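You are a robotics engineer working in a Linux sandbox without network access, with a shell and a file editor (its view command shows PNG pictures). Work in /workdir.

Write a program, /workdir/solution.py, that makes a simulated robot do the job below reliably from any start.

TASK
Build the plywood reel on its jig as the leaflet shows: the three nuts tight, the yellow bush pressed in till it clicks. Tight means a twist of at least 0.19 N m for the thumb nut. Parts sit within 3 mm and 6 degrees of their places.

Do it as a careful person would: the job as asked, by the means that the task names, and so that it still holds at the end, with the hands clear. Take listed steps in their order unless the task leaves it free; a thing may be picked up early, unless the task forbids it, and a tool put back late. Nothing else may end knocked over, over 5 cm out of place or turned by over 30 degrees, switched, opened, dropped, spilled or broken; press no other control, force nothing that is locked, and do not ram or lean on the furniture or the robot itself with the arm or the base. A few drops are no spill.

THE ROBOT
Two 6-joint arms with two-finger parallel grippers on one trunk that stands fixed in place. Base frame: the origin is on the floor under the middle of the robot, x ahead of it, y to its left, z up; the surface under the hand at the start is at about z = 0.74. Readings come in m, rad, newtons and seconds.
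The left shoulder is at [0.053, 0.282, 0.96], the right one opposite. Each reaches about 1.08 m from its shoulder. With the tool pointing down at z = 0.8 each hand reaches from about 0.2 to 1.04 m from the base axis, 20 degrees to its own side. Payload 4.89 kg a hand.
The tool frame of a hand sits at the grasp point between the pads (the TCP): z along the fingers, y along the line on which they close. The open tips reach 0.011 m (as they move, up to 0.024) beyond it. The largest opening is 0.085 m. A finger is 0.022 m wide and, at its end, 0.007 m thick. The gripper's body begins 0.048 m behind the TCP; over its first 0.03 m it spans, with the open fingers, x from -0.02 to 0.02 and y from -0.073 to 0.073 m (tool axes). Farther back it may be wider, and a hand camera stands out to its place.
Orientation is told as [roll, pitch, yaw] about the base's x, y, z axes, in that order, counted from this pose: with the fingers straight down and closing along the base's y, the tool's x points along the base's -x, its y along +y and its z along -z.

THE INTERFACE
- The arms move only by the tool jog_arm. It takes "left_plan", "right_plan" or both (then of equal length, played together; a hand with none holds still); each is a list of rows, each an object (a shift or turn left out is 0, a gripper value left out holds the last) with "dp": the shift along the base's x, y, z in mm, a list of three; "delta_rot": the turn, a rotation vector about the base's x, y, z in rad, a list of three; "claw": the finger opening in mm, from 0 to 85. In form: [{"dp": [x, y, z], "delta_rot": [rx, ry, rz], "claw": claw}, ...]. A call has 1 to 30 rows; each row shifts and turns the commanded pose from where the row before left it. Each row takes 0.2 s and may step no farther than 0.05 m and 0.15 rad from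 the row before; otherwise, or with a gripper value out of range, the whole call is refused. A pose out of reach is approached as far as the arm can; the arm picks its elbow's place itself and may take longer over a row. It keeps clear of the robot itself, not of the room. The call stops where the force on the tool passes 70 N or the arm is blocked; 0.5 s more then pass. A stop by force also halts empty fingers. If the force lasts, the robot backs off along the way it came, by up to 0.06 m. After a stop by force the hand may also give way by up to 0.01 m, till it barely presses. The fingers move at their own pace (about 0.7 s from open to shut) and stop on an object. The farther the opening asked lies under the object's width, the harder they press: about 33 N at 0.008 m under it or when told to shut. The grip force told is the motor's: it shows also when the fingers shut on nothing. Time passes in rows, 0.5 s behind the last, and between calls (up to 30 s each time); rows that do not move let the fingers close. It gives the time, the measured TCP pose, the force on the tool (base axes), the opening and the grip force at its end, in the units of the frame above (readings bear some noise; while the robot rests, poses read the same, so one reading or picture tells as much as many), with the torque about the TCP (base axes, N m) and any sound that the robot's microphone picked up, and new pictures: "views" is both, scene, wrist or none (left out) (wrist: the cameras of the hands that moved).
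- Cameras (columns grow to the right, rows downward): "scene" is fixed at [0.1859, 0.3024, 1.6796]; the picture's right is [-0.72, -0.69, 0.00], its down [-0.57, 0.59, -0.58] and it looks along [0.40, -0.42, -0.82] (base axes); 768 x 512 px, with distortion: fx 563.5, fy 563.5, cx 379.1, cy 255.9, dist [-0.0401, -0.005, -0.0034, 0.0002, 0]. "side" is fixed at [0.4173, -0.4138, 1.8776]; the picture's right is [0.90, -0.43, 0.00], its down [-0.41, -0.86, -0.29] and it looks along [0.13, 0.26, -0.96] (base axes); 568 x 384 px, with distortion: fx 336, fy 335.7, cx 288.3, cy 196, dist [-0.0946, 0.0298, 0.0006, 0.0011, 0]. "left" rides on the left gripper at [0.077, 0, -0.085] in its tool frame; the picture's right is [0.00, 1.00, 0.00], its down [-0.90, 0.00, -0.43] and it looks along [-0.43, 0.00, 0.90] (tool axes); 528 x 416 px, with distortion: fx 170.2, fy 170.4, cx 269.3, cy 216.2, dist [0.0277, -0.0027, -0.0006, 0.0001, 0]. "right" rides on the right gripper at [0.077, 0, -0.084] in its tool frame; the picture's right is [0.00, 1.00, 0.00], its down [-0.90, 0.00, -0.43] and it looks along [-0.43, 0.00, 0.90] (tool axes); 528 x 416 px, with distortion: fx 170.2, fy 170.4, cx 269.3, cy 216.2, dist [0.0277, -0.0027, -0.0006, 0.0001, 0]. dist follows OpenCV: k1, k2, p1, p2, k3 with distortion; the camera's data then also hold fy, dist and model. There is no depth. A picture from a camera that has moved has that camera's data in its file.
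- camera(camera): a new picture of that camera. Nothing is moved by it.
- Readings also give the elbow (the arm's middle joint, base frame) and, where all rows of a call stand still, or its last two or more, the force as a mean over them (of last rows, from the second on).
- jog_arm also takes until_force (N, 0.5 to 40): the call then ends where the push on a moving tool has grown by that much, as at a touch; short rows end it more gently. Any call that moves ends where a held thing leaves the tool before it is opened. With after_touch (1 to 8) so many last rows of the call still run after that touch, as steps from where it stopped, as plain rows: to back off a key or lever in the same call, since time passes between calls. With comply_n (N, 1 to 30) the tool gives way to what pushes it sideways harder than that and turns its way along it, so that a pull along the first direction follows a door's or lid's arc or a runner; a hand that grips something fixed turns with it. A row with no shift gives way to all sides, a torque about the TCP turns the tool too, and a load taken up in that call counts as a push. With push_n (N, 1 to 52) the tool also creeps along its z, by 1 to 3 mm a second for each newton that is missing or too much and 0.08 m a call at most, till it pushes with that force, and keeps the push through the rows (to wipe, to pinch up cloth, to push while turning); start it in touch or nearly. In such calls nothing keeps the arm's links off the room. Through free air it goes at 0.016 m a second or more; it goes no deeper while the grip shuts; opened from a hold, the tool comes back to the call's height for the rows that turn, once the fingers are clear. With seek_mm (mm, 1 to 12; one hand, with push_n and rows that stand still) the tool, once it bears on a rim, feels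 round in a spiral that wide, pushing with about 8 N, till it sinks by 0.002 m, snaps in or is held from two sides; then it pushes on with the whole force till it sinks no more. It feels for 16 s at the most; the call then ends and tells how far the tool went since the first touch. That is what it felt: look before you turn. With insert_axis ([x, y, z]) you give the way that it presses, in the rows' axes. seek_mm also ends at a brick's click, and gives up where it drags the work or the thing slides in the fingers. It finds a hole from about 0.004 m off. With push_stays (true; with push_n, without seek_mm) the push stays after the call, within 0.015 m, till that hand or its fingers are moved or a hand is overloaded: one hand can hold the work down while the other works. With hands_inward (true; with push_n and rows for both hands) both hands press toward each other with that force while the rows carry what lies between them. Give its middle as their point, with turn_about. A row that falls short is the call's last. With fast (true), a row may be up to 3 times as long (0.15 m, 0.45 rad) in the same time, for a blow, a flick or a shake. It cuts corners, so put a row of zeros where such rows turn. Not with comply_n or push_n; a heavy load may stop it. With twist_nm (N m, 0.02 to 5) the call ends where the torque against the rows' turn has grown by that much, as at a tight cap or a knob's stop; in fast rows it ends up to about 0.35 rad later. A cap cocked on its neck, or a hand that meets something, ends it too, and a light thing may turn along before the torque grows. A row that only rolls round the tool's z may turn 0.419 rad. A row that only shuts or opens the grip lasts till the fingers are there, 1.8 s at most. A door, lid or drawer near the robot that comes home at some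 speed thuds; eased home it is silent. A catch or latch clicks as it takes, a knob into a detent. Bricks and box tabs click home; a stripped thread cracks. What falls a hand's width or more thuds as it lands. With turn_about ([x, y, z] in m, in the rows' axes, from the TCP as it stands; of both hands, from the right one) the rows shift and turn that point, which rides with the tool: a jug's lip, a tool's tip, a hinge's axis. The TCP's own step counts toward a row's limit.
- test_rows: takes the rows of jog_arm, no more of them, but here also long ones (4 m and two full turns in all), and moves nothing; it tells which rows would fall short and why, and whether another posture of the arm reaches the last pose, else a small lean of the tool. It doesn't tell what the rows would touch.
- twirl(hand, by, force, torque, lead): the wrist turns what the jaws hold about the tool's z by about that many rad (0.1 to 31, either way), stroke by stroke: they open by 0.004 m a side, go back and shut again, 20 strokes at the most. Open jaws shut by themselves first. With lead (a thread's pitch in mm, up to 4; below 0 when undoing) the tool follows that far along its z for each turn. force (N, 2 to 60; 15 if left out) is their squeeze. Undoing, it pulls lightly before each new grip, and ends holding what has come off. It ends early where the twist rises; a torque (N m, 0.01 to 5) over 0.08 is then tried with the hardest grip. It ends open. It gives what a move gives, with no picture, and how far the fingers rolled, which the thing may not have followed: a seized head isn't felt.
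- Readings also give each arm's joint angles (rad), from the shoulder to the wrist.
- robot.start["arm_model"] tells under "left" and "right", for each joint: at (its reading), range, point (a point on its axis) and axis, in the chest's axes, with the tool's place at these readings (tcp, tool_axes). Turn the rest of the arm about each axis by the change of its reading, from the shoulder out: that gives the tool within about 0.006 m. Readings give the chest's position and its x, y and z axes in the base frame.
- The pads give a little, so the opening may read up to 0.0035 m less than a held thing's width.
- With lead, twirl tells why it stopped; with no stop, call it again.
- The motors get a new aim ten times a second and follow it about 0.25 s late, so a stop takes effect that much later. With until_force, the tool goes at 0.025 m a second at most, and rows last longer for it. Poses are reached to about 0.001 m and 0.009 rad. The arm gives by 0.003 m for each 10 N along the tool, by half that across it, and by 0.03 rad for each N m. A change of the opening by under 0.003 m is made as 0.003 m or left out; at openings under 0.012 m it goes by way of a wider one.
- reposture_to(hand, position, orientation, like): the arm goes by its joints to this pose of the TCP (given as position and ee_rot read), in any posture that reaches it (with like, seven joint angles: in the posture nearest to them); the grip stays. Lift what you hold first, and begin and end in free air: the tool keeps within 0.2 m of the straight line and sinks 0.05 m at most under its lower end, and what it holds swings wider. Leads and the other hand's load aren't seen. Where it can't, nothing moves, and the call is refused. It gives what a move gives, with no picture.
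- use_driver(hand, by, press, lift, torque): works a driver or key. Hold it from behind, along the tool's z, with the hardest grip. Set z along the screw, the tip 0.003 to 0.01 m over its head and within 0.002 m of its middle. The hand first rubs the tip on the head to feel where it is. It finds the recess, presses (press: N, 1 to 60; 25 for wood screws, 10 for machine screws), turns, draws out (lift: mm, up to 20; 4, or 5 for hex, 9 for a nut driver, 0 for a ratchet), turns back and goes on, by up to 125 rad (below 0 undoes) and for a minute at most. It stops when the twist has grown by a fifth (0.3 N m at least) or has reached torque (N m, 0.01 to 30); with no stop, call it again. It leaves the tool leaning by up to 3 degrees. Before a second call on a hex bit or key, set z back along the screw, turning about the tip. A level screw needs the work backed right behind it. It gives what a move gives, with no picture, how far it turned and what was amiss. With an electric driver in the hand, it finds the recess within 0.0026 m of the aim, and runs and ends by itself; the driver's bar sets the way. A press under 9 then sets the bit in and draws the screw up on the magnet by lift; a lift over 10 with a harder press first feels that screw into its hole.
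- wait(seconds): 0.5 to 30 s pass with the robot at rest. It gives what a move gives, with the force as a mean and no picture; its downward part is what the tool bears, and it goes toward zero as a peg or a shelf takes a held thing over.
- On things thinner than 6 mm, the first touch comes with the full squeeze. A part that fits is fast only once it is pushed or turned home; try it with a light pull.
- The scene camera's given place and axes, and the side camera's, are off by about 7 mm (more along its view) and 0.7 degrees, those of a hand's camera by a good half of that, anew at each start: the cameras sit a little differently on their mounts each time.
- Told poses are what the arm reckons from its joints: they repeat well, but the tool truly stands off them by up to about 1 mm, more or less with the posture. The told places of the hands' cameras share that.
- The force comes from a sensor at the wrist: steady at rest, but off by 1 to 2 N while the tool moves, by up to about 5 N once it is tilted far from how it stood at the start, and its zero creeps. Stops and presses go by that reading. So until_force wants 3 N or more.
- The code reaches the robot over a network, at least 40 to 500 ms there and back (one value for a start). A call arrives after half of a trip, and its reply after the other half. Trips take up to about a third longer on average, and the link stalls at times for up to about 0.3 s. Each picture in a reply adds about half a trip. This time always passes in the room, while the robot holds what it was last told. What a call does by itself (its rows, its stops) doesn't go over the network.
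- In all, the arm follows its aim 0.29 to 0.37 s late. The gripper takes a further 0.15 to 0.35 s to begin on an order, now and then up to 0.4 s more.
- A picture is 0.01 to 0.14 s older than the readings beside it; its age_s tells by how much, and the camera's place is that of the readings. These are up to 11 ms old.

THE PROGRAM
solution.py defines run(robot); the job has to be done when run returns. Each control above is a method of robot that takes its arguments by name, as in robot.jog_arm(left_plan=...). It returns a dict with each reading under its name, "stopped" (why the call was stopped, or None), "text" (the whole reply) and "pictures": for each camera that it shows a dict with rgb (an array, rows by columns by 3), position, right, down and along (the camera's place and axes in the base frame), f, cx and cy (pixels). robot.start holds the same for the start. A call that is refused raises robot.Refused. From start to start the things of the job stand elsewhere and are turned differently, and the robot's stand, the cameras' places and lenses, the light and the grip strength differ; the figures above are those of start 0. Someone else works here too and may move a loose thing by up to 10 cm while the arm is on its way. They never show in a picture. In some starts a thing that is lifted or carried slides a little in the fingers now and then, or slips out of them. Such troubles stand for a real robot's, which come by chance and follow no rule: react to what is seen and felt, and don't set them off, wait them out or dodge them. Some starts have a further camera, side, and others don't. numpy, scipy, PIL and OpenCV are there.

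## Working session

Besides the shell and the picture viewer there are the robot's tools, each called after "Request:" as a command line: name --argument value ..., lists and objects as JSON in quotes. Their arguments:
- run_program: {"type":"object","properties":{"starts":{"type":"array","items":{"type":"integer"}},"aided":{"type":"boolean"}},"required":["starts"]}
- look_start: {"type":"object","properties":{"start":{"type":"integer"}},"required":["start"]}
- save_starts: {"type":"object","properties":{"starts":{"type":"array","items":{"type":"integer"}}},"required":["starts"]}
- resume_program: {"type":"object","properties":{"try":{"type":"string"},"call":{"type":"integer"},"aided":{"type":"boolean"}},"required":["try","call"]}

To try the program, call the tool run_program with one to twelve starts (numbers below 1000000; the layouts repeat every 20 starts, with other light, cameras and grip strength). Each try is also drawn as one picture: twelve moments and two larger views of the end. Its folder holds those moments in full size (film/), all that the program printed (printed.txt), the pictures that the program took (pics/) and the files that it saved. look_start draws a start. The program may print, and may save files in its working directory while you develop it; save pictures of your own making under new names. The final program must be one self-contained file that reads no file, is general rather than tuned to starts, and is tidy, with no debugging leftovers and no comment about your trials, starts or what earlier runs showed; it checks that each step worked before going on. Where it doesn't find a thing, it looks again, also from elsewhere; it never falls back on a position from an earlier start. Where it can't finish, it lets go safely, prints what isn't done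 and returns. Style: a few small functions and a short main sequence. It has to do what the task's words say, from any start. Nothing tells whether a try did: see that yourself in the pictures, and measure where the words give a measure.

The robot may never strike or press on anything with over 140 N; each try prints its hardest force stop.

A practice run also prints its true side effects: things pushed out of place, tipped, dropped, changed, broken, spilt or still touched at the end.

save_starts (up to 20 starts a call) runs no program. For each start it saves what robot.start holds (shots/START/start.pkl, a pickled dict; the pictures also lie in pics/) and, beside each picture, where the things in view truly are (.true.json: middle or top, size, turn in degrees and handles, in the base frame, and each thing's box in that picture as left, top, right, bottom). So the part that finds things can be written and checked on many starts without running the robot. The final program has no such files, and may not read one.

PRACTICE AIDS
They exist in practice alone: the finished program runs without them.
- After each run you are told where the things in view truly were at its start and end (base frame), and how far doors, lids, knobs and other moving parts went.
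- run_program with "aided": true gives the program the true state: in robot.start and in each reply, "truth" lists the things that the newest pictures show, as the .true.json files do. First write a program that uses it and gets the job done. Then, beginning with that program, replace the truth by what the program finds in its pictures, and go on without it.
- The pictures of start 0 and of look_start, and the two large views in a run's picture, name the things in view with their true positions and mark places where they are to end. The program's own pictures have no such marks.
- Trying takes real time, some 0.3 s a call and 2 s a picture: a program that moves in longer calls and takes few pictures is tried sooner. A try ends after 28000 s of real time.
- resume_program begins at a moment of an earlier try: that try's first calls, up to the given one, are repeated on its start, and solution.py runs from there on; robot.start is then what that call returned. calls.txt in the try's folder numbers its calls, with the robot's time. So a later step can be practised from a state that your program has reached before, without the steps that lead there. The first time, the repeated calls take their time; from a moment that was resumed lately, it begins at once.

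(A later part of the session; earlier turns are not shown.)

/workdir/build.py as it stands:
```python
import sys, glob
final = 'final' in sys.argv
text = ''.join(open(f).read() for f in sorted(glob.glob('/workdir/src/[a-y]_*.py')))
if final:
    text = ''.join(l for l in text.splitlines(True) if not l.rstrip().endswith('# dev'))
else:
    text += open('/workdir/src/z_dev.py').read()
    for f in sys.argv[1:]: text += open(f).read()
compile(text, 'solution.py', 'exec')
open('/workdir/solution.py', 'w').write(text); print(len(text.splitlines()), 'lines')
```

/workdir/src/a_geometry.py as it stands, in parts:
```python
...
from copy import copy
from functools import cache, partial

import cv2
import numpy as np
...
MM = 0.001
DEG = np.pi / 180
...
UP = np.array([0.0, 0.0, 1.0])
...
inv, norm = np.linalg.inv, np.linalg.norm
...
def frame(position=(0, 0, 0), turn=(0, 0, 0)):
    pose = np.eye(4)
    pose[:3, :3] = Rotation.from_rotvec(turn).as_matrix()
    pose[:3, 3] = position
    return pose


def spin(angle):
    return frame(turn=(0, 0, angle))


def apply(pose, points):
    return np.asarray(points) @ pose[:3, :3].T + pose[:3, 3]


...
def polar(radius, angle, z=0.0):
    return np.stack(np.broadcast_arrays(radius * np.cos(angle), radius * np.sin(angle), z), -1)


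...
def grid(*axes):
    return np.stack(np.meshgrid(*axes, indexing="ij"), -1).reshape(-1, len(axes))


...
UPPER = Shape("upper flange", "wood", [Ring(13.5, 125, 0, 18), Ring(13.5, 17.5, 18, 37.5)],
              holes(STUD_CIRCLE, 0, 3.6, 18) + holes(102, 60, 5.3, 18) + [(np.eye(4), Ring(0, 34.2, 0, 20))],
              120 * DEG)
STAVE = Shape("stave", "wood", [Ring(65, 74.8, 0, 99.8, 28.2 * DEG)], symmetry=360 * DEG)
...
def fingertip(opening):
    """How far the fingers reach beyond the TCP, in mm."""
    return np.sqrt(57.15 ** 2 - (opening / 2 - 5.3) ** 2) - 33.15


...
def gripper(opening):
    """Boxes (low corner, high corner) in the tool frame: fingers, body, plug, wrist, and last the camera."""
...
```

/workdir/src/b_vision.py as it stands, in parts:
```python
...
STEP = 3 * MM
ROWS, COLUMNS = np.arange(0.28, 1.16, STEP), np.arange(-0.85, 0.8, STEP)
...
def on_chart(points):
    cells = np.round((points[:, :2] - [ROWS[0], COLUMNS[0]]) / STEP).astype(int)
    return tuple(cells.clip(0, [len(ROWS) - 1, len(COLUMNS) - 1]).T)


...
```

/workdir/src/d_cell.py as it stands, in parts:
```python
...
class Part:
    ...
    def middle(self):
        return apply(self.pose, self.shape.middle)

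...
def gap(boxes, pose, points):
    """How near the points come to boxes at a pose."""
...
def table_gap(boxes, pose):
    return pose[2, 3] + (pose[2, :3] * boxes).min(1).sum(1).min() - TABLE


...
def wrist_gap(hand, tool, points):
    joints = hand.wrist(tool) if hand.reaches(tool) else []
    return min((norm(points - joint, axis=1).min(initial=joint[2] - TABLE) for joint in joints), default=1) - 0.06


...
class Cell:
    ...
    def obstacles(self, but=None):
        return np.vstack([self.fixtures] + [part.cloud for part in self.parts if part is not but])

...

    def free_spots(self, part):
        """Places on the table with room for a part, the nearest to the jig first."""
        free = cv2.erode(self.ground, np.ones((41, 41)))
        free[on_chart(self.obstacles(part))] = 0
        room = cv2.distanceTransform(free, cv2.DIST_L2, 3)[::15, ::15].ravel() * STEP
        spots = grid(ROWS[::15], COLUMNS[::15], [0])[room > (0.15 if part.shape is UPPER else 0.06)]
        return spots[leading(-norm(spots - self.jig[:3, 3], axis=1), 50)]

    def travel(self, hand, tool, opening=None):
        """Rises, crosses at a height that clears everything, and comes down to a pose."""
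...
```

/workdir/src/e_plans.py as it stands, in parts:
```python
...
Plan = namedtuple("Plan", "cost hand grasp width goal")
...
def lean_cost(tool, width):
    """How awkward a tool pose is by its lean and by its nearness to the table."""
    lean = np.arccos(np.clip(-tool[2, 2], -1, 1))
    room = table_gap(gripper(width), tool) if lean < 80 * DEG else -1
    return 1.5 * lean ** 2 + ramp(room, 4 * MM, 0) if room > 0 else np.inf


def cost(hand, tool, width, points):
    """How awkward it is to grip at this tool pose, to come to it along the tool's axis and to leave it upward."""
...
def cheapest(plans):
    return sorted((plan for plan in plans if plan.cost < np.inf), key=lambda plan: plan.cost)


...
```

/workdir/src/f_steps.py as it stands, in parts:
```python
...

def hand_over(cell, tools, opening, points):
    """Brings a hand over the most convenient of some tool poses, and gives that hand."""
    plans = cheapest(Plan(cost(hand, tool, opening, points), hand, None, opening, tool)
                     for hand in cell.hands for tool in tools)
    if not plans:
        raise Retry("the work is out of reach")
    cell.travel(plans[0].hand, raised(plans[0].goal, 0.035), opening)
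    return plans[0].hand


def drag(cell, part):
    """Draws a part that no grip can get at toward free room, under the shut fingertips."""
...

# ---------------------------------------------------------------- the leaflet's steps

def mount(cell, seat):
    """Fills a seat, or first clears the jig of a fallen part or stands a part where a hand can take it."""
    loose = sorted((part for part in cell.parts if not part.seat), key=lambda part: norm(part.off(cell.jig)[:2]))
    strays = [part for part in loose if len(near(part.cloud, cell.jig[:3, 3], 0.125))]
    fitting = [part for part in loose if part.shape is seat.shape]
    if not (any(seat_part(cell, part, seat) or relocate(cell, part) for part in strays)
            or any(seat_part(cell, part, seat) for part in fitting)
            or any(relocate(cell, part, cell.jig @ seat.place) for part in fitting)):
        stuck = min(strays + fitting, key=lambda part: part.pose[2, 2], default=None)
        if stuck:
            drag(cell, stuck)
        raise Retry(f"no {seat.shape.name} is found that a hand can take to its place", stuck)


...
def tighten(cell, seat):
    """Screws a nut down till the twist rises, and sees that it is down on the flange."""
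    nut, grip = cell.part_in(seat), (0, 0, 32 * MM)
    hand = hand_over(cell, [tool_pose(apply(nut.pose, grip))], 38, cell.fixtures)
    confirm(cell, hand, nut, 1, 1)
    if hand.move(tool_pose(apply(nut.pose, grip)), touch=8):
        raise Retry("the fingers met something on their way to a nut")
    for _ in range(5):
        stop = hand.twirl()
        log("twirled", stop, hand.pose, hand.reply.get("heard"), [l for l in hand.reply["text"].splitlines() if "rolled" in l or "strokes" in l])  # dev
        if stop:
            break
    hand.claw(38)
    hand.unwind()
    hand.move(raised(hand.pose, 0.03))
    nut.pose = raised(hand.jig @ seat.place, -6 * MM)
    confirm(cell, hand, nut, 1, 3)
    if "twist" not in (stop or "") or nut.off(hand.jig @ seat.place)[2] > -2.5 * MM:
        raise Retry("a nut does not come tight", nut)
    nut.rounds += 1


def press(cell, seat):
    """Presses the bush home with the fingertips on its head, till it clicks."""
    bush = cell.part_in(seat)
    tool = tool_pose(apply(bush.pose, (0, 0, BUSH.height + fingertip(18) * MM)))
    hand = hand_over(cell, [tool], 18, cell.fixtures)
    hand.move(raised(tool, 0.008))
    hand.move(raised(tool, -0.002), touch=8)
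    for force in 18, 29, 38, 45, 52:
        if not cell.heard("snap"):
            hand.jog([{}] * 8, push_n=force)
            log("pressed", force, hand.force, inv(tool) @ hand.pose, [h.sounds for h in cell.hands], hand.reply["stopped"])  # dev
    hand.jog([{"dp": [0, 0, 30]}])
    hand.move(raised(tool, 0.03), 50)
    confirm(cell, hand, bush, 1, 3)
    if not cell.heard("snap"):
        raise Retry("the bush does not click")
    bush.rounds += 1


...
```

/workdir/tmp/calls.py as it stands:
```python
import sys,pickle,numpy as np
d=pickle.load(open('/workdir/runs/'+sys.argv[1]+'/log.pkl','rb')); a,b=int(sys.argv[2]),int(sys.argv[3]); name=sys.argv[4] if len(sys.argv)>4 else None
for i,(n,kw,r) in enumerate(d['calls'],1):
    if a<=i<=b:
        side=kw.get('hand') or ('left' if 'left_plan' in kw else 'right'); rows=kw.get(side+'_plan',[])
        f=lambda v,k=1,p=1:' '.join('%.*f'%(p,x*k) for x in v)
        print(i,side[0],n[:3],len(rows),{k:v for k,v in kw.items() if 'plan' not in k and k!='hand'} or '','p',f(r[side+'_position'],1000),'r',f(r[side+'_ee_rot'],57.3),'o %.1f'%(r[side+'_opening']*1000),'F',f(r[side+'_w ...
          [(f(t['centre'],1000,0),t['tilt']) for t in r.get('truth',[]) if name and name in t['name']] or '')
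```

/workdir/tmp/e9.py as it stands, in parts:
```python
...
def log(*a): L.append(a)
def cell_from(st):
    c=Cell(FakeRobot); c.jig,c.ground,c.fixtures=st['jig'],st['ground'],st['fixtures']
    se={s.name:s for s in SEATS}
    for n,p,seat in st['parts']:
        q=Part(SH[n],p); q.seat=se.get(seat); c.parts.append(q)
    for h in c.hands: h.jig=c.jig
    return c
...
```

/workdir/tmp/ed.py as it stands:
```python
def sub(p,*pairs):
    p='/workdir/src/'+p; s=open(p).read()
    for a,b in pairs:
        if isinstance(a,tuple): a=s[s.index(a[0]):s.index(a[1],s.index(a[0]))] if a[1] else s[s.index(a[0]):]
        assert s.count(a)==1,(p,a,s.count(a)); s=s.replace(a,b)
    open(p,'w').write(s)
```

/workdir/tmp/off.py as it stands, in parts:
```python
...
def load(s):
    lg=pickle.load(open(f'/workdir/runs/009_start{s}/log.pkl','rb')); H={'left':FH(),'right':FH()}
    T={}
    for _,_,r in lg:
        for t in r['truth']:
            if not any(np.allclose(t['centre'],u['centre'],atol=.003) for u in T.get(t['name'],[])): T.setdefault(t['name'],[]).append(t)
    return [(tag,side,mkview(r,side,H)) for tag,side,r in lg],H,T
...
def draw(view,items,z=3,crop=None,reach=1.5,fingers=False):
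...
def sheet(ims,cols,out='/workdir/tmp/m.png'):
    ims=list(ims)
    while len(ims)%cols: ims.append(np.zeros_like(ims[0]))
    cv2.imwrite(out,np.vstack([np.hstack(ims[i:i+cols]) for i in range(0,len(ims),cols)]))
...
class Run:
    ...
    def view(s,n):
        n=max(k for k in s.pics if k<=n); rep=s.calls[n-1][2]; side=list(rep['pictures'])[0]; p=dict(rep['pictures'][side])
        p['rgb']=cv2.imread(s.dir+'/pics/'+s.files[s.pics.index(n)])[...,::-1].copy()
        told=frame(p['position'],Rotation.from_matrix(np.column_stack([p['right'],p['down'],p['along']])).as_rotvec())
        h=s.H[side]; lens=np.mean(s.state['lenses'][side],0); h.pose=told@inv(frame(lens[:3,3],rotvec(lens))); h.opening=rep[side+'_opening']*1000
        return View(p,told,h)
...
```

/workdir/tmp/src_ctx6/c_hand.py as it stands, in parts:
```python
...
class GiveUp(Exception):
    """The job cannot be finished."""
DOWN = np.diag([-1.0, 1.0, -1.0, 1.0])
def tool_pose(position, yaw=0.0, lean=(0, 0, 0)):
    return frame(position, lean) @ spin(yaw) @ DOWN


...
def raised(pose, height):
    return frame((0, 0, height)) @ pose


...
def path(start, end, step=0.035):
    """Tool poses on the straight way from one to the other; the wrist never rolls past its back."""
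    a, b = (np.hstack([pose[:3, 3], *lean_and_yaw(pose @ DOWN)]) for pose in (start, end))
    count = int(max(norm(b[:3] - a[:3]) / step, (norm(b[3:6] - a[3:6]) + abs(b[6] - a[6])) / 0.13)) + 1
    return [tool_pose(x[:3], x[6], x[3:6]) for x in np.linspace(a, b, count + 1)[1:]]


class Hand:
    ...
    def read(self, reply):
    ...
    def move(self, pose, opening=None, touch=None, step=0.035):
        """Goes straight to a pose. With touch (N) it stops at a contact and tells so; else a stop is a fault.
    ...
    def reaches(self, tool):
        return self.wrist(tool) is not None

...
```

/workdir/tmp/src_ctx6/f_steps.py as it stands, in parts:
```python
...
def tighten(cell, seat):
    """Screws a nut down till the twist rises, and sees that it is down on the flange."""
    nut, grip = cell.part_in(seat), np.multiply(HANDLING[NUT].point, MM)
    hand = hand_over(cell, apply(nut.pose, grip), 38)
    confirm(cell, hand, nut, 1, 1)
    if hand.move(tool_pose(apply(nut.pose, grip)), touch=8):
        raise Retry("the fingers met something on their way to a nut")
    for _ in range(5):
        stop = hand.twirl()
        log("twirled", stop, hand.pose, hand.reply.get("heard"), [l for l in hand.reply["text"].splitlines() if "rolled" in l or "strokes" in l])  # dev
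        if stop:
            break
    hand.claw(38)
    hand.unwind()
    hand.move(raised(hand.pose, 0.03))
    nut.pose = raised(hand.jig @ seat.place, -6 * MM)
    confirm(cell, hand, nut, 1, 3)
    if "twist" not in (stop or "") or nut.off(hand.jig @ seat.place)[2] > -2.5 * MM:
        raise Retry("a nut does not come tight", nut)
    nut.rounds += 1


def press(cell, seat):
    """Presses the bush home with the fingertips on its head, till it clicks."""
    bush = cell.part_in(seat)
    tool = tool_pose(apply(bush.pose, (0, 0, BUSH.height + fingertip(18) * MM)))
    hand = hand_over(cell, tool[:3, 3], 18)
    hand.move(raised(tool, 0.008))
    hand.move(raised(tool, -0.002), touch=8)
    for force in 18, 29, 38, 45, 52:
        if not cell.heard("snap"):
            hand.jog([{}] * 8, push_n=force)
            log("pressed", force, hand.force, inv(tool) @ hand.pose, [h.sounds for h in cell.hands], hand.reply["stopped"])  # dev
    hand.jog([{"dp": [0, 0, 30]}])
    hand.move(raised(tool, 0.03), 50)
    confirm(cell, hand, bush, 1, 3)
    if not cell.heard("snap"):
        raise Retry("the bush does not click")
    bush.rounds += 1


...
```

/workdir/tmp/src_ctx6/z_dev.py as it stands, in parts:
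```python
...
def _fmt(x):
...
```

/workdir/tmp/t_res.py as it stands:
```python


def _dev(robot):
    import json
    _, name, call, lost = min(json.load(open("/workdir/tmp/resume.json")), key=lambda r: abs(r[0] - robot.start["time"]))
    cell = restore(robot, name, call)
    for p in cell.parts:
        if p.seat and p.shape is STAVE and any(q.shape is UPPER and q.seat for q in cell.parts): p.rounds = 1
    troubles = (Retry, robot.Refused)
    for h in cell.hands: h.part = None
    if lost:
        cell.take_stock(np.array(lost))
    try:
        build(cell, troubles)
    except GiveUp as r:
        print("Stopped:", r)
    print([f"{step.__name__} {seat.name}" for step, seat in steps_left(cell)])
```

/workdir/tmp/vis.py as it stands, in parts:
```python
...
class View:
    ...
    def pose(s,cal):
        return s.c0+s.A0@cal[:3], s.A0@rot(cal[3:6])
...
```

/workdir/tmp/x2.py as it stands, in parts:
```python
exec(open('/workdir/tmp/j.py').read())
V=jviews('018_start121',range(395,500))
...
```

```bash
cd /workdir; grep -v "still there" runs/019_start118/log.txt | cut -c1-220; python3 tmp/calls.py 019_start118 1 6 stave | cut -c1-260 | head -40
```

```text
#0 t0 STEP mount stave 6
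#0 t0 plan_move stave [0.804 0.231 0.751] 0 0
#2 t650 drag stave left <804.1 231.6 817.1|0.2 -0.5 -0.1> [0.050 0.000 0.000]
#4 t656 dragged <854.8 231.8 770.0|0.2 -0.5 -0.1> None 0.95
#5 t658 RETRY no stave is found that a hand can take to its place
#30 t706 best fit stave [0.809 0.232 0.751] 90.08 0.75 0.90
#43 t766 best fit stave [0.808 0.232 0.750] 90.00 0.74 0.88
#43 t766 STEP mount stave 6
#43 t766 plan_move stave [0.808 0.232 0.750] 0 0
#45 t797 drag stave left <796.1 231.7 812.5|0.1 -30.0 -0.2> [0.050 0.000 0.000]
#47 t803 dragged <850.5 231.8 773.7|0.1 -29.9 -0.2> None 1.14
#48 t804 RETRY no stave is found that a hand can take to its place
#73 t853 best fit stave [0.810 0.231 0.749] 90.24 0.60 0.73
#86 t907 best fit stave [0.810 0.231 0.748] 90.00 0.70 0.83
#86 t907 STEP mount stave 6
#86 t907 plan_move stave [0.810 0.231 0.748] 0 0
#88 t934 drag stave left <798.2 231.7 807.7|0.2 -29.9 0.2> [0.050 0.000 0.000]
#90 t941 dragged <849.0 232.1 775.0|0.2 -29.9 0.2> None 1.51
#91 t942 RETRY no stave is found that a hand can take to its place
#116 t990 best fit stave [0.856 0.232 0.722] 89.30 0.59 0.70
#129 t1047 best fit stave [0.813 0.231 0.749] 89.50 0.70 0.82
#129 t1047 STEP mount stave 6
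#129 t1047 plan_move stave [0.813 0.231 0.749] 0 0
#131 t1079 drag stave left <813.4 230.9 812.2|0.2 -0.2 -29.9> [0.050 0.000 0.000]
#133 t1086 dragged <865.4 231.3 774.0|0.1 -0.4 -29.8> None 9.48
#134 t1087 RETRY no stave is found that a hand can take to its place
1 l jog 6  p 804.9 230.9 895.5 r -0.5 0.3 -0.1 o 2.3 F -0.2 -0.2 -0.9   [('676 66 806', 0), ('733 32 806', 0), ('805 231 751', 90), ('675 -66 806', 0), ('617 -33 806', 0), ('732 -34 806', 0)]
2 l jog 4  p 804.1 231.6 817.1 r 0.2 -0.5 -0.1 o 2.3 F -0.6 -0.5 -0.3   [('676 66 806', 0), ('733 32 806', 0), ('805 231 751', 90), ('675 -66 806', 0), ('617 -33 806', 0), ('732 -34 806', 0)]
3 l jog 2 {'until_force': 5} p 804.7 231.3 780.8 r 0.2 -0.5 -0.1 o 2.1 F 0.1 0.5 0.1  stopped in row 2 (left hand): the force on th [('676 66 806', 0), ('733 32 806', 0), ('804 231 751', 90), ('675 -66 806', 0), ('617 -33 806', 0), ('732 -34 806', 0)]
4 l jog 15 {'push_n': 8} p 854.8 231.8 770.0 r 0.2 -0.5 -0.1 o 2.3 F -0.5 -0.1 -0.8   [('676 66 806', 0), ('733 32 806', 0), ('808 232 751', 90), ('675 -66 806', 0), ('617 -33 806', 0), ('732 -34 806', 0)]
5 l jog 1  p 854.6 231.5 800.6 r 0.2 -0.5 -0.1 o 2.3 F -0.5 -0.1 -1.0   [('676 66 806', 0), ('733 32 806', 0), ('808 232 751', 90), ('675 -66 806', 0), ('617 -33 806', 0), ('732 -34 806', 0)]
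6 l jog 2  p 854.3 231.6 840.4 r 0.2 -0.6 -0.1 o 2.3 F -0.7 0.1 -1.5   [('676 66 806', 0), ('733 32 806', 0), ('808 232 751', 90), ('675 -66 806', 0), ('617 -33 806', 0), ('732 -34 806', 0)]
```

```bash
cd /workdir; cat > tmp/x3.py <<'E'
exec(open('tmp/ed.py').read())
sub('f_steps.py',
(('''def hand_over(cell, tools''','''

# ---------------------------------------------------------------- the leaflet's steps'''),'''def shove(cell, part):
    """Pushes a part that no grip can get at into free room, if there is a way."""
    for plan in plan_shove(cell, part)[:1]:
        log("shove", part.shape.name, plan.hand.side, plan.width, plan.grasp @ DOWN, plan.goal @ DOWN)  # dev
        cell.travel(plan.hand, raised(plan.grasp, 0.04), plan.width)
        if not plan.hand.move(plan.grasp, touch=6):
            plan.hand.move(plan.goal, touch=10)
        log("shoved", plan.hand.pose @ DOWN, plan.hand.reply["stopped"])  # dev


def hand_over(cell, place, opening):
    """Brings the better placed hand, pointing down, over a point."""
    plans = cheapest(Plan(cost(hand, tool_pose(place), opening, cell.fixtures), hand, None, opening, None)
                     for hand in cell.hands)
    if not plans:
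        raise GiveUp("the reel is out of reach")
    cell.travel(plans[0].hand, tool_pose(place + 0.035 * UP), opening)
    return plans[0].hand
'''),
('drag(cell, stuck)','shove(cell, stuck)'),
('hand_over(cell, [tool_pose(apply(nut.pose, grip))], 38, cell.fixtures)','hand_over(cell, apply(nut.pose, grip), 38)'),
('''hand_over(cell, [tool], 18, cell.fixtures)''','''hand_over(cell, tool[:3, 3], 18)'''))
sub('d_cell.py',
(('''    def free_spots(self, part):''','''        return spots[leading'''),'''    def room(self, points, border):
        """A chart of the distance to some obstacles and to a border along the table's edge; within them it is negative."""
        free = cv2.erode(self.ground, np.ones((2 * round(border / STEP) + 1,) * 2))
        free[on_chart(points)] = 0
        free = cv2.morphologyEx(free, cv2.MORPH_OPEN, np.ones((3, 3)))
        return (cv2.distanceTransform(free, cv2.DIST_L2, 3) - cv2.distanceTransform(1 - free, cv2.DIST_L2, 3)) * STEP

    def free_spots(self, part):
        """Places on the table with room for a part, the nearest to the jig first."""
        room = self.room(self.obstacles(part), 0.06)[::15, ::15].ravel()
        spots = grid(ROWS[::15], COLUMNS[::15], [0])[room > (0.15 if part.shape is UPPER else 0.06)]
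'''))
open('src/e_plans.py','a').write('''

def plan_shove(cell, part):
    """The ways to push a part into free room, the best first; grasp and goal are the first and last tool pose."""
    points, cloud, plans = cell.obstacles(part), part.cloud, []
    foot, lengths = cloud[:, 2].min(), np.arange(0, 0.2, 0.01)
    room = cell.room(points[points[:, 2] > foot + 4 * MM], 0.02)
    for angle in np.arange(24) * 15 * DEG:
        rooms = np.array([room[on_chart(cloud + polar(length, angle))].min() for length in lengths])
        passable = np.minimum.accumulate(rooms) > rooms[0] - 4 * MM
        gains = (np.minimum(rooms, 0.035) - rooms[0] - 0.1 * lengths) * passable
        ahead, aside, _ = apply(spin(-angle), cloud - part.middle).T
        width = min(round(0.4 * np.ptp(aside) / MM), 40)
        behind = ahead[abs(aside) < (width / 2 + 10) * MM].min() - 0.02
        start = part.middle * [1, 1, 0] + polar(behind, angle, foot + (fingertip(width) + 4) * MM)
        for hand, yaw in product(cell.hands, (angle, angle + np.pi)) if gains.max() > 0 else ():
            tool = tool_pose(start, yaw)
            goal = frame(polar(lengths[gains.argmax()] + 0.01, angle)) @ tool
            effort = cost(hand, tool, width, cell.obstacles()) + max(cost(hand, pose, width, points) for pose in path(tool, goal))
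            plans.append(Plan(effort - 300 * gains.max(), hand, tool, width, goal))
    return cheapest(plans)
''')
sub('a_geometry.py',('from functools import cache, partial\n','from functools import cache, partial\nfrom itertools import product\n'))
E
python3 tmp/x3.py; cat > tmp/x4.py <<'E'
exec(open('/workdir/tmp/e9.py').read().split('jobs=[]')[0])
d=pickle.load(open('runs/018_start118/log.pkl','rb')); c=cell_from(d['snaps'][268])
p=min(c.parts,key=lambda p:p.pose[2,2]); t=time.time()
P=plan_shove(c,p); print(len(P),time.time()-t)
for q in P[:8]: print('%.2f'%q.cost,q.hand.side,q.width,_fmt(q.grasp@DOWN),_fmt(q.goal@DOWN))
print(len(c.free_spots(p)))
E
python3 tmp/x4.py
```

```text
0 0.40049147605895996
50
```

```bash
cd /workdir; cat >> tmp/x4.py <<'E'
part=p;cell=c
points, cloud = cell.obstacles(part), part.cloud
foot, lengths = cloud[:, 2].min(), np.arange(0, 0.2, 0.01)
print(foot,cloud.min(0)*1000,cloud.max(0)*1000)
room = cell.room(points[points[:, 2] > foot + 4 * MM], 0.02)
for angle in np.arange(24) * 15 * DEG:
    rooms = np.array([room[on_chart(cloud + polar(length, angle))].min() for length in lengths])
    passable = np.minimum.accumulate(rooms) > rooms[0] - 4 * MM
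    gains = (np.minimum(rooms, 0.035) - rooms[0] - 0.1 * lengths) * passable
    ahead, aside, _ = apply(spin(-angle), cloud - part.middle).T
    width = min(round(0.4 * np.ptp(aside) / MM), 40)
    behind = ahead[abs(aside) < (width / 2 + 10) * MM].min() - 0.02
    start = part.middle * [1, 1, 0] + polar(behind, angle, foot + (fingertip(width) + 4) * MM)
    if gains.max()>0:
      for yaw in angle,angle+np.pi:
        tool=tool_pose(start,yaw); h=cell.hands[0]
        print(round(angle/DEG),'%.3f'%gains.max(),gains.argmax(),width,start*1000,h.reaches(tool),'%.1f %.1f %.1f %.1f %.1f'%(1000*table_gap(gripper(width),tool),1000*gap(gripper(width+12),tool,points),1000*gap(gripper(width+12),tool,cloud),1000*wrist_gap(h,tool,points),lean_cost(tool,width)))
E
python3 tmp/x4.py
```

```text
0 0.5954630374908447
50
0.7391473808758624 [770.55 181.28 739.15] [838.42 281.19 767.98]
0 0.029 3 40 [750.55 231.24 765.22] True 3.1 -2.2 9.0 156.0 0.2
0 0.029 3 40 [750.55 231.24 765.22] False 3.1 -2.2 9.0 940.0 0.2
15 0.038 5 40 [744.35 215.14 765.22] True 3.1 -3.6 5.6 144.8 0.2
15 0.038 5 40 [744.35 215.14 765.22] False 3.1 -3.6 5.6 940.0 0.2
30 0.038 5 40 [740.08 194.08 765.22] True 3.1 -3.1 9.0 130.6 0.2
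30 0.038 5 40 [740.08 194.08 765.22] True 3.1 -3.1 9.0 130.6 0.2
45 0.037 6 40 [748.39 175.18 765.22] True 3.1 -2.1 12.2 118.2 0.2
45 0.037 6 40 [748.39 175.18 765.22] True 3.1 -2.1 12.2 118.2 0.2
60 0.035 9 40 [764.36 161.79 765.22] True 3.1 -2.1 17.0 110.3 0.2
60 0.035 9 40 [764.36 161.79 765.22] True 3.1 -2.1 17.0 110.3 0.2
75 0.026 17 37 [784.53 156.86 765.6 ] True 3.1 -1.0 9.0 110.4 0.2
75 0.026 17 37 [784.53 156.86 765.6 ] True 3.1 -1.0 9.0 110.4 0.2
285 0.007 4 37 [784.54 305.56 765.6 ] True 3.1 -3.1 9.0 187.6 0.2
285 0.007 4 37 [784.54 305.56 765.6 ] True 3.1 -3.1 9.0 187.6 0.2
300 0.014 3 40 [764.39 300.64 765.22] True 3.1 -3.3 17.0 187.2 0.2
300 0.014 3 40 [764.39 300.64 765.22] True 3.1 -3.3 17.0 187.2 0.2
315 0.015 3 40 [748.44 287.26 765.22] True 3.1 -3.1 12.1 187.2 0.2
315 0.015 3 40 [748.44 287.26 765.22] True 3.1 -3.1 12.1 187.2 0.2
330 0.015 3 40 [740.13 268.39 765.22] True 3.1 -3.2 9.0 181.7 0.2
330 0.015 3 40 [740.13 268.39 765.22] True 3.1 -3.2 9.0 181.7 0.2
345 0.020 3 40 [744.37 247.34 765.22] True 3.1 -3.6 5.6 167.6 0.2
345 0.020 3 40 [744.37 247.34 765.22] False 3.1 -3.6 5.6 940.0 0.2
```

```bash
cd /workdir; cat > tmp/x3.py <<'E'
exec(open('tmp/ed.py').read())
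sub('e_plans.py',(('def plan_shove',''),'''def plan_shove(cell, part):
    """The ways to push a part into free room with shut fingers, the best first; these go from grasp to goal."""
    points, cloud, pushes = cell.obstacles(part), part.cloud, []
    foot = cloud[:, 2].min()
    room = cell.room(points[points[:, 2] > foot + 4 * MM], 0.02)
    for angle, share, length in grid(np.arange(24) * 15 * DEG, np.linspace(-0.75, 0.75, 7), (0.04, 0.07, 0.1)):
        ahead, aside, _ = apply(spin(-angle), cloud - part.middle).T
        side = share * abs(aside).max()
        back = ahead[abs(aside - side) < 15 * MM].min(initial=0)
        contact = frame([*part.middle[:2], foot + (fingertip(2) + 4) * MM], angle * UP) @ frame((back, side, 0))
        turn = -length * side / (np.mean(ahead ** 2 + aside ** 2) + back ** 2 + side ** 2)  # as friction lets it swing
        moves = [contact @ frame((k * length, 0, 0), k * turn * UP) @ inv(contact) for k in (0.3, 0.6, 1)]
        rooms = np.array([room[on_chart(apply(move, cloud))] for move in moves])
        merit = rooms[-1].clip(0, 0.04).mean() + 10 * rooms.clip(-1, 0).mean() - 0.02 * length
        for hand, yaw in product(cell.hands, (0, np.pi)):
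            tool, goal = (contact @ tool_pose((x, 0, 0), yaw) for x in (-0.02, length - 0.011))
            pushes.append(Plan(-1000 * merit + cost(hand, tool, 2, np.vstack([points, cloud])), hand, tool, 2, goal))
    return (push for push in cheapest(pushes)
            if all(cost(push.hand, tool, 2, points) < np.inf for tool in path(push.grasp, push.goal, 0.015)))
'''))
sub('f_steps.py',('''    for plan in plan_shove(cell, part)[:1]:''','''    if plan := next(plan_shove(cell, part), None):'''))
E
python3 tmp/x3.py; cat > tmp/x4.py <<'E'
exec(open('/workdir/tmp/e9.py').read().split('jobs=[]')[0])
d=pickle.load(open('runs/018_start118/log.pkl','rb')); c=cell_from(d['snaps'][268])
p=min(c.parts,key=lambda p:p.pose[2,2]); t=time.time()
import itertools
P=list(itertools.islice(plan_shove(c,p),10)); print(len(P),time.time()-t)
for q in P[:10]: print('%.2f'%q.cost,q.hand.side,q.width,_fmt(q.grasp@DOWN),_fmt(q.goal@DOWN))
E
python3 tmp/x4.py
```

```text
10 11.904465198516846
-30.01 left 2 <769.3 158.9 767.0|0.0 0.0 30.0> <863.7 213.4 767.0|0.0 0.0 30.0>
-29.78 left 2 <784.9 158.3 767.0|0.0 0.0 75.0> <813.1 263.6 767.0|0.0 0.0 75.0>
-29.25 left 2 <784.9 158.3 767.0|-0.0 -0.0 -105.0> <813.1 263.6 767.0|-0.0 -0.0 -105.0>
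-27.92 left 2 <769.3 158.9 767.0|-0.0 -0.0 -150.0> <863.7 213.4 767.0|-0.0 -0.0 -150.0>
-27.79 left 2 <769.3 158.9 767.0|0.0 0.0 30.0> <837.7 198.4 767.0|0.0 0.0 30.0>
-27.02 left 2 <784.9 158.3 767.0|0.0 0.0 75.0> <805.4 234.6 767.0|0.0 0.0 75.0>
-26.49 left 2 <784.9 158.3 767.0|-0.0 -0.0 -105.0> <805.4 234.6 767.0|-0.0 -0.0 -105.0>
-25.69 left 2 <769.3 158.9 767.0|-0.0 -0.0 -150.0> <837.7 198.4 767.0|-0.0 -0.0 -150.0>
-23.87 left 2 <769.3 158.9 767.0|0.0 0.0 30.0> <811.8 183.4 767.0|0.0 0.0 30.0>
-22.97 left 2 <784.9 158.3 767.0|0.0 0.0 75.0> <797.6 205.7 767.0|0.0 0.0 75.0>
```

```bash
cd /workdir; cat > tmp/x3.py <<'E'
exec(open('tmp/ed.py').read())
sub('e_plans.py',('''        back = ahead[abs(aside - side) < 15 * MM].min(initial=0)
''','''        back, other = sorted(ahead[abs(aside - side - half) < 7 * MM].min(initial=0) for half in (-7 * MM, 7 * MM))
'''),('''.mean() - 0.02 * length
''','''.mean() - 0.02 * length - 0.5 * (other - back)
'''))
E
python3 tmp/x3.py; python3 tmp/x4.py; python3 build.py tmp/t_res.py
```

```text
10 12.5632483959198
-27.73 left 2 <784.9 158.4 767.0|0.0 0.0 75.0> <813.2 263.7 767.0|0.0 0.0 75.0>
-27.20 left 2 <784.9 158.4 767.0|-0.0 -0.0 -105.0> <813.2 263.7 767.0|-0.0 -0.0 -105.0>
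-24.97 left 2 <784.9 158.4 767.0|0.0 0.0 75.0> <805.4 234.7 767.0|0.0 0.0 75.0>
-24.44 left 2 <784.9 158.4 767.0|-0.0 -0.0 -105.0> <805.4 234.7 767.0|-0.0 -0.0 -105.0>
-22.20 left 2 <796.0 161.3 767.0|0.0 0.0 90.0> <796.0 270.3 767.0|0.0 0.0 90.0>
-22.20 left 2 <796.0 161.3 767.0|-0.0 -0.0 -90.0> <796.0 270.3 767.0|-0.0 -0.0 -90.0>
-20.93 left 2 <784.9 158.4 767.0|0.0 0.0 75.0> <797.6 205.7 767.0|0.0 0.0 75.0>
-20.47 left 2 <796.0 161.3 767.0|0.0 0.0 90.0> <796.0 240.3 767.0|0.0 0.0 90.0>
-20.47 left 2 <796.0 161.3 767.0|-0.0 -0.0 -90.0> <796.0 240.3 767.0|-0.0 -0.0 -90.0>
-20.40 left 2 <784.9 158.4 767.0|-0.0 -0.0 -105.0> <797.6 205.7 767.0|-0.0 -0.0 -105.0>
1504 lines
```

Request:
resume_program --try "018_start118" --call 268 --aided true

```text
start 118: the program ran to its end; ended at 2529 s after 497 calls; force stops 0; side effects: none; picture: runs/020_start118/film.png
truly, at the start (base frame, m): barrel stave middle [0.623, 0.345, 0.796], turned 0.0 degrees; barrel stave middle [0.623, 0.245, 0.796], turned 0.0 degrees; barrel stave middle [0.685, 0.345, 0.796], turned 0.0 degrees; barrel stave middle [0.685, 0.245, 0.796], turned 0.0 degrees; barrel stave middle [0.747, 0.345, 0.796], turned 0.0 degrees; barrel stave middle [0.747, 0.245, 0.796], turned 0.0 degrees; arbor tube middle [0.537, 0.338, 0.79], turned 42.0 degrees; upper reel flange middle [0.719, -0.434, 0.759], turned 12.0 degrees; thumb nut middle [0.645, -0.182, 0.75], turned 3.0 degrees; thumb nut middle [0.617, -0.25, 0.75], turned -158.0 degrees; thumb nut middle [0.502, 0.051, 0.75], turned -99.0 degrees; arbor bush middle [0.599, 0.168, 0.752], turned -25.0 degrees; lower reel flange middle [0.675, 0.0, 0.818], turned -90.0 degrees; leaflet middle [0.993, -0.077, 0.873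], turned -88.0 degrees
truly, at the end (base frame, m): barrel stave middle [0.676, 0.066, 0.806], turned 89.0 degrees; barrel stave middle [0.618, 0.033, 0.806], turned 150.0 degrees; barrel stave middle [0.675, -0.065, 0.806], turned -90.0 degrees; barrel stave middle [0.618, -0.032, 0.806], turned -150.0 degrees; barrel stave middle [0.732, -0.033, 0.806], turned -30.0 degrees; arbor tube middle [0.675, 0.001, 0.806], turned 43.0 degrees; upper reel flange middle [0.676, 0.0, 0.869], turned 30.0 degrees; thumb nut middle [0.73, 0.0, 0.878], turned -80.0 degrees; thumb nut middle [0.648, 0.048, 0.878], turned 138.0 degrees; thumb nut middle [0.648, -0.047, 0.878], turned -99.0 degrees; arbor bush middle [0.676, 0.0, 0.886], turned 80.0 degrees; lower reel flange middle [0.675, 0.0, 0.818], turned -90.0 degrees; leaflet middle [0.993, -0.077, 0.873], turned -88.0 degrees
RETRY 4 no stave is found that a hand can take to its place
RETRY 64 the stave slipped out of the fingers
RETRY 110 the stave slipped out of the fingers
RETRY 156 the stave slipped out of the fingers
RETRY 201 the stave is not in the fingers as it should be
[]
retries 5 real 2411 s
```

```bash
cd /workdir; grep -v "still there" runs/020_start118/log.txt | cut -c1-200 | head -70
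```

```text
#0 t0 STEP mount stave 6
#0 t0 plan_move stave [0.804 0.231 0.751] 0 0
#0 t0 shove stave left 2 <784.9 158.4 767.0|0.0 0.0 75.0> <813.2 263.7 767.0|0.0 0.0 75.0>
#4 t669 shoved <813.0 263.7 766.3|0.3 0.3 75.1> None
#4 t669 RETRY no stave is found that a hand can take to its place
#29 t717 best fit stave [0.838 0.320 0.749] 90.28 0.64 0.76
#42 t778 best fit stave [0.837 0.321 0.748] 89.72 0.70 0.81
#42 t778 STEP mount stave 6
#42 t778 plan_move stave [0.837 0.321 0.748] 6 0
#42 t778 pick left stave 4.94 70.70 <845.9 356.9 760.9|-5.5 -4.5 74.5> <632.4 500.0 761.3|0.0 -0.0 0.0>
#45 t808 confirm stave <-1.9 0.1 1.2|0.0 1.3 -0.1> 0.74
#48 t812 confirm stave <0.1 0.3 -0.0|-0.1 -0.0 -0.1> 0.67
#49 t815 gripped stave left 70.80 <0.1 -0.5 -0.6|-0.1 0.2 -0.1>
#53 t822 in hand stave <0.0 0.0 0.2|-0.0 0.2 0.2> 0.64 0.64 [0.0 0.0]
#54 t825 set down True <0.0 0.6 0.6|0.2 0.2 0.1>
#57 t830 confirm stave <1.2 -0.7 -0.2|-0.1 -0.4 1.1> 0.58
#57 t830 STEP mount stave 6
#57 t830 plan_move stave [0.595 0.501 0.748] 43 42
#57 t830 pick left stave 7.98 70.70 <639.9 500.5 760.9|1.1 29.6 0.4> <627.3 500.0 834.6|0.0 -60.0 0.0>
#59 t838 confirm stave <0.5 -0.9 -0.6|0.4 0.1 0.9> 0.64
#62 t842 confirm stave <-1.2 -1.5 1.3|-0.2 0.8 1.3> 0.61
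#63 t845 gripped stave left 70.80 <-0.2 -0.6 0.1|1.1 -0.8 0.9>
#64 t847 RETRY the stave slipped out of the fingers
#89 t893 best fit stave [0.594 0.505 0.750] 90.86 0.67 0.83
#102 t947 best fit stave [0.594 0.505 0.748] 90.43 0.69 0.81
#102 t947 STEP mount stave 6
#102 t947 plan_move stave [0.594 0.505 0.748] 7 12
#102 t947 pick left stave 9.56 70.70 <603.6 505.0 758.5|-0.8 -15.4 0.9> <605.1 501.4 780.1|-5.2 74.9 6.8>
#105 t973 confirm stave <-1.7 -0.0 0.2|-0.1 0.6 0.1> 0.78
#108 t978 confirm stave <-0.0 0.5 -0.1|0.1 0.0 -0.3> 0.72
#109 t981 gripped stave left 68.10 <-0.2 0.2 0.0|-0.1 0.2 -0.1>
#110 t982 RETRY the stave slipped out of the fingers
#135 t1029 best fit stave [0.594 0.504 0.751] 88.94 0.68 0.85
#148 t1082 best fit stave [0.595 0.504 0.748] 89.94 0.76 0.89
#148 t1082 STEP mount stave 6
#148 t1082 plan_move stave [0.595 0.504 0.748] 18 13
#148 t1082 pick left stave 9.46 70.70 <554.5 504.7 758.5|0.7 -15.1 -0.5> <605.1 498.6 830.0|5.2 74.9 -6.8>
#151 t1115 confirm stave <-2.0 0.3 -0.2|0.2 0.6 -0.2> 0.71
#154 t1120 confirm stave <0.6 -0.5 -1.6|-0.1 -0.7 0.3> 0.68
#155 t1123 gripped stave left 68.10 <-0.8 0.4 -0.2|0.3 0.9 -0.1>
#156 t1124 RETRY the stave slipped out of the fingers
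#181 t1171 best fit stave [0.594 0.506 0.751] 89.25 0.63 0.80
#194 t1227 best fit stave [0.594 0.506 0.748] 90.66 0.68 0.80
#194 t1227 STEP mount stave 6
#194 t1227 plan_move stave [0.594 0.506 0.748] 6 7
#194 t1227 pick left stave 10.59 70.70 <634.3 505.1 758.7|-0.7 14.4 -1.5> <591.1 509.5 830.0|-44.2 -65.5 -57.6>
#197 t1255 confirm stave <-0.0 1.3 0.3|0.0 0.1 -0.7> 0.69
#200 t1260 confirm stave <-1.3 0.5 0.7|-0.1 0.4 -0.6> 0.78
#201 t1263 gripped stave left 18.40 <0.5 0.4 0.4|-0.6 -0.7 -0.1>
#201 t1263 RETRY the stave is not in the fingers as it should be
#203 t1267 short <-0.1 2.2 7.4|-0.2 0.3 -0.1> 2.02 ()
#228 t1315 best fit stave [0.595 0.536 0.751] 89.17 0.63 0.82
#241 t1367 best fit stave [0.595 0.536 0.749] 89.31 0.71 0.84
#241 t1367 STEP mount stave 6
#241 t1367 plan_move stave [0.595 0.536 0.749] 27 42
#241 t1367 pick left stave 7.66 70.70 <623.3 531.6 758.2|5.8 59.1 -8.1> <675.7 498.7 818.4|2.1 -30.0 7.8>
#244 t1401 confirm stave <0.2 0.1 -0.1|-0.1 -0.3 -0.4> 0.78
#247 t1406 confirm stave <0.1 0.2 -0.5|0.0 -0.6 0.1> 0.75
#248 t1409 gripped stave left 70.40 <-0.2 -0.4 -0.6|0.3 0.6 -0.0>
#251 t1416 in hand stave <0.4 0.2 -0.0|-0.1 -0.3 0.1> 0.63 0.63 [0.0 0.0]
#252 t1419 set down True <0.5 -0.1 -0.3|-0.1 -0.3 -0.1>
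#255 t1424 confirm stave <-2.1 -0.2 -0.3|-0.0 -0.1 0.6> 0.73
#255 t1424 STEP mount stave 6
#255 t1424 pick left stave 5.36 11 <686.1 500.6 828.8|0.1 -0.1 -89.4> <614.5 34.7 845.0|-0.0 -0.0 59.9>
#258 t1431 confirm stave <0.9 1.0 -0.5|-0.0 -0.1 -0.6> 0.79
#261 t1436 confirm stave <0.2 0.0 0.6|-0.0 0.1 0.2> 0.78
#262 t1438 gripped stave left 11.30 <0.5 -0.7 0.5|-0.2 0.0 0.4>
#266 t1450 in hand stave <-0.5 0.4 0.3|0.2 -0.5 1.0> 0.67 0.67 [-1.5 1.5]
#266 t1450 base <-0.2 -0.1 -0.0|0.0 -0.0 -0.0> 0.40
#269 t1455 align [0.5 -0.2]
```

```bash
cd /workdir; cat > tmp/x1.py <<'E'
exec(open('/workdir/tmp/j.py').read())
R=Run('020_start118'); d=pickle.load(open('runs/020_start118/log.pkl','rb'))
ims=[]
for n in (48,53,62,108,154,200,247,251):
    st=d['snaps'][n]; p=[p for s,p,seat in st['parts'] if s=='stave' and not seat][0]
    v=R.view(n); im=draw(v,[(STAVE,p)],3,400,fingers=True); cv2.putText(im,str(n),(4,16),0,.55,(0,0,255),1); ims.append(im)
    print(n,'x axis',p[:3,0],'z axis',p[:3,2],apply(p,STAVE.middle)*1000)
sheet(ims,4)
E
python3 tmp/x1.py; for r in "62 65" "108 110" "154 156" "200 201"; do python3 tmp/calls.py 020_start118 $r none | cut -c1-200; done
```

```text
48 x axis [ 0.11 -0.05 -0.99] z axis [ 0.27  0.96 -0.02] [837.24 320.28 749.04]
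53 x axis [-0. -0. -1.] z axis [ 1. -0. -0.] [594.56 499.66 784.16]
62 x axis [ 0.01  0.03 -1.  ] z axis [ 1.   -0.01  0.01] [594.65 500.48 747.3 ]
108 x axis [-0.01  0.13 -0.99] z axis [ 1.    0.02 -0.  ] [593.35 504.77 749.35]
154 x axis [-0.01 -0.13 -0.99] z axis [ 1.   -0.01 -0.01] [593.61 504.58 749.73]
200 x axis [ 0.01  0.11 -0.99] z axis [ 1.   -0.03  0.01] [594.46 506.35 748.02]
247 x axis [-0.   -0.13 -0.99] z axis [ 0.99 -0.16  0.02] [595.53 536.08 748.67]
251 x axis [ 1.    0.   -0.01] z axis [0.01 0.   1.  ] [684.91 499.87 824.32]
62 l jog 1 {'views': 'wrist'} p 639.8 499.4 759.9 r 2.1 29.6 0.7 o 84.4 F -0.7 -1.9 0.0   
63 l jog 2  p 639.7 499.1 760.9 r 1.8 29.5 0.6 o 70.8 F 0.2 -2.7 2.8   
64 l jog 4  p 639.5 499.2 868.6 r 2.3 29.5 0.7 o 53.1 F -1.0 -1.6 -1.2  stopped in row 4 (left hand): the held thing  
65 l jog 2  p 659.2 497.9 903.5 r 2.3 29.5 0.7 o 0.0 F -1.2 -1.7 -1.0   
108 l jog 1 {'views': 'wrist'} p 603.2 505.5 759.5 r -1.0 -14.5 1.2 o 85.1 F -0.7 0.3 -0.7   
109 l jog 2  p 603.5 505.3 763.7 r -1.1 -14.9 1.1 o 68.1 F -1.6 -0.5 8.7   
110 l jog 2  p 603.5 505.3 822.1 r -1.2 -14.8 0.9 o 32.0 F -0.1 0.3 -2.3  stopped in row 2 (left hand): the held thing  
154 l jog 1 {'views': 'wrist'} p 553.3 505.0 760.3 r 0.5 -14.2 -0.6 o 84.9 F -0.6 0.0 -0.7   
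155 l jog 2  p 554.2 505.1 764.4 r 1.0 -14.3 -0.7 o 68.1 F -1.6 0.0 9.2   
156 l jog 3  p 553.5 505.1 834.7 r 0.7 -14.4 -0.6 o 27.6 F -0.5 0.2 -1.6  stopped in row 3 (left hand): the held thing  
200 l jog 1 {'views': 'wrist'} p 634.3 506.0 758.9 r -1.6 14.2 -1.8 o 85.1 F -0.3 -0.8 -1.0   
201 l jog 2  p 635.8 504.1 765.6 r -2.1 14.5 -1.9 o 18.4 F -0.5 -6.9 16.0   
```

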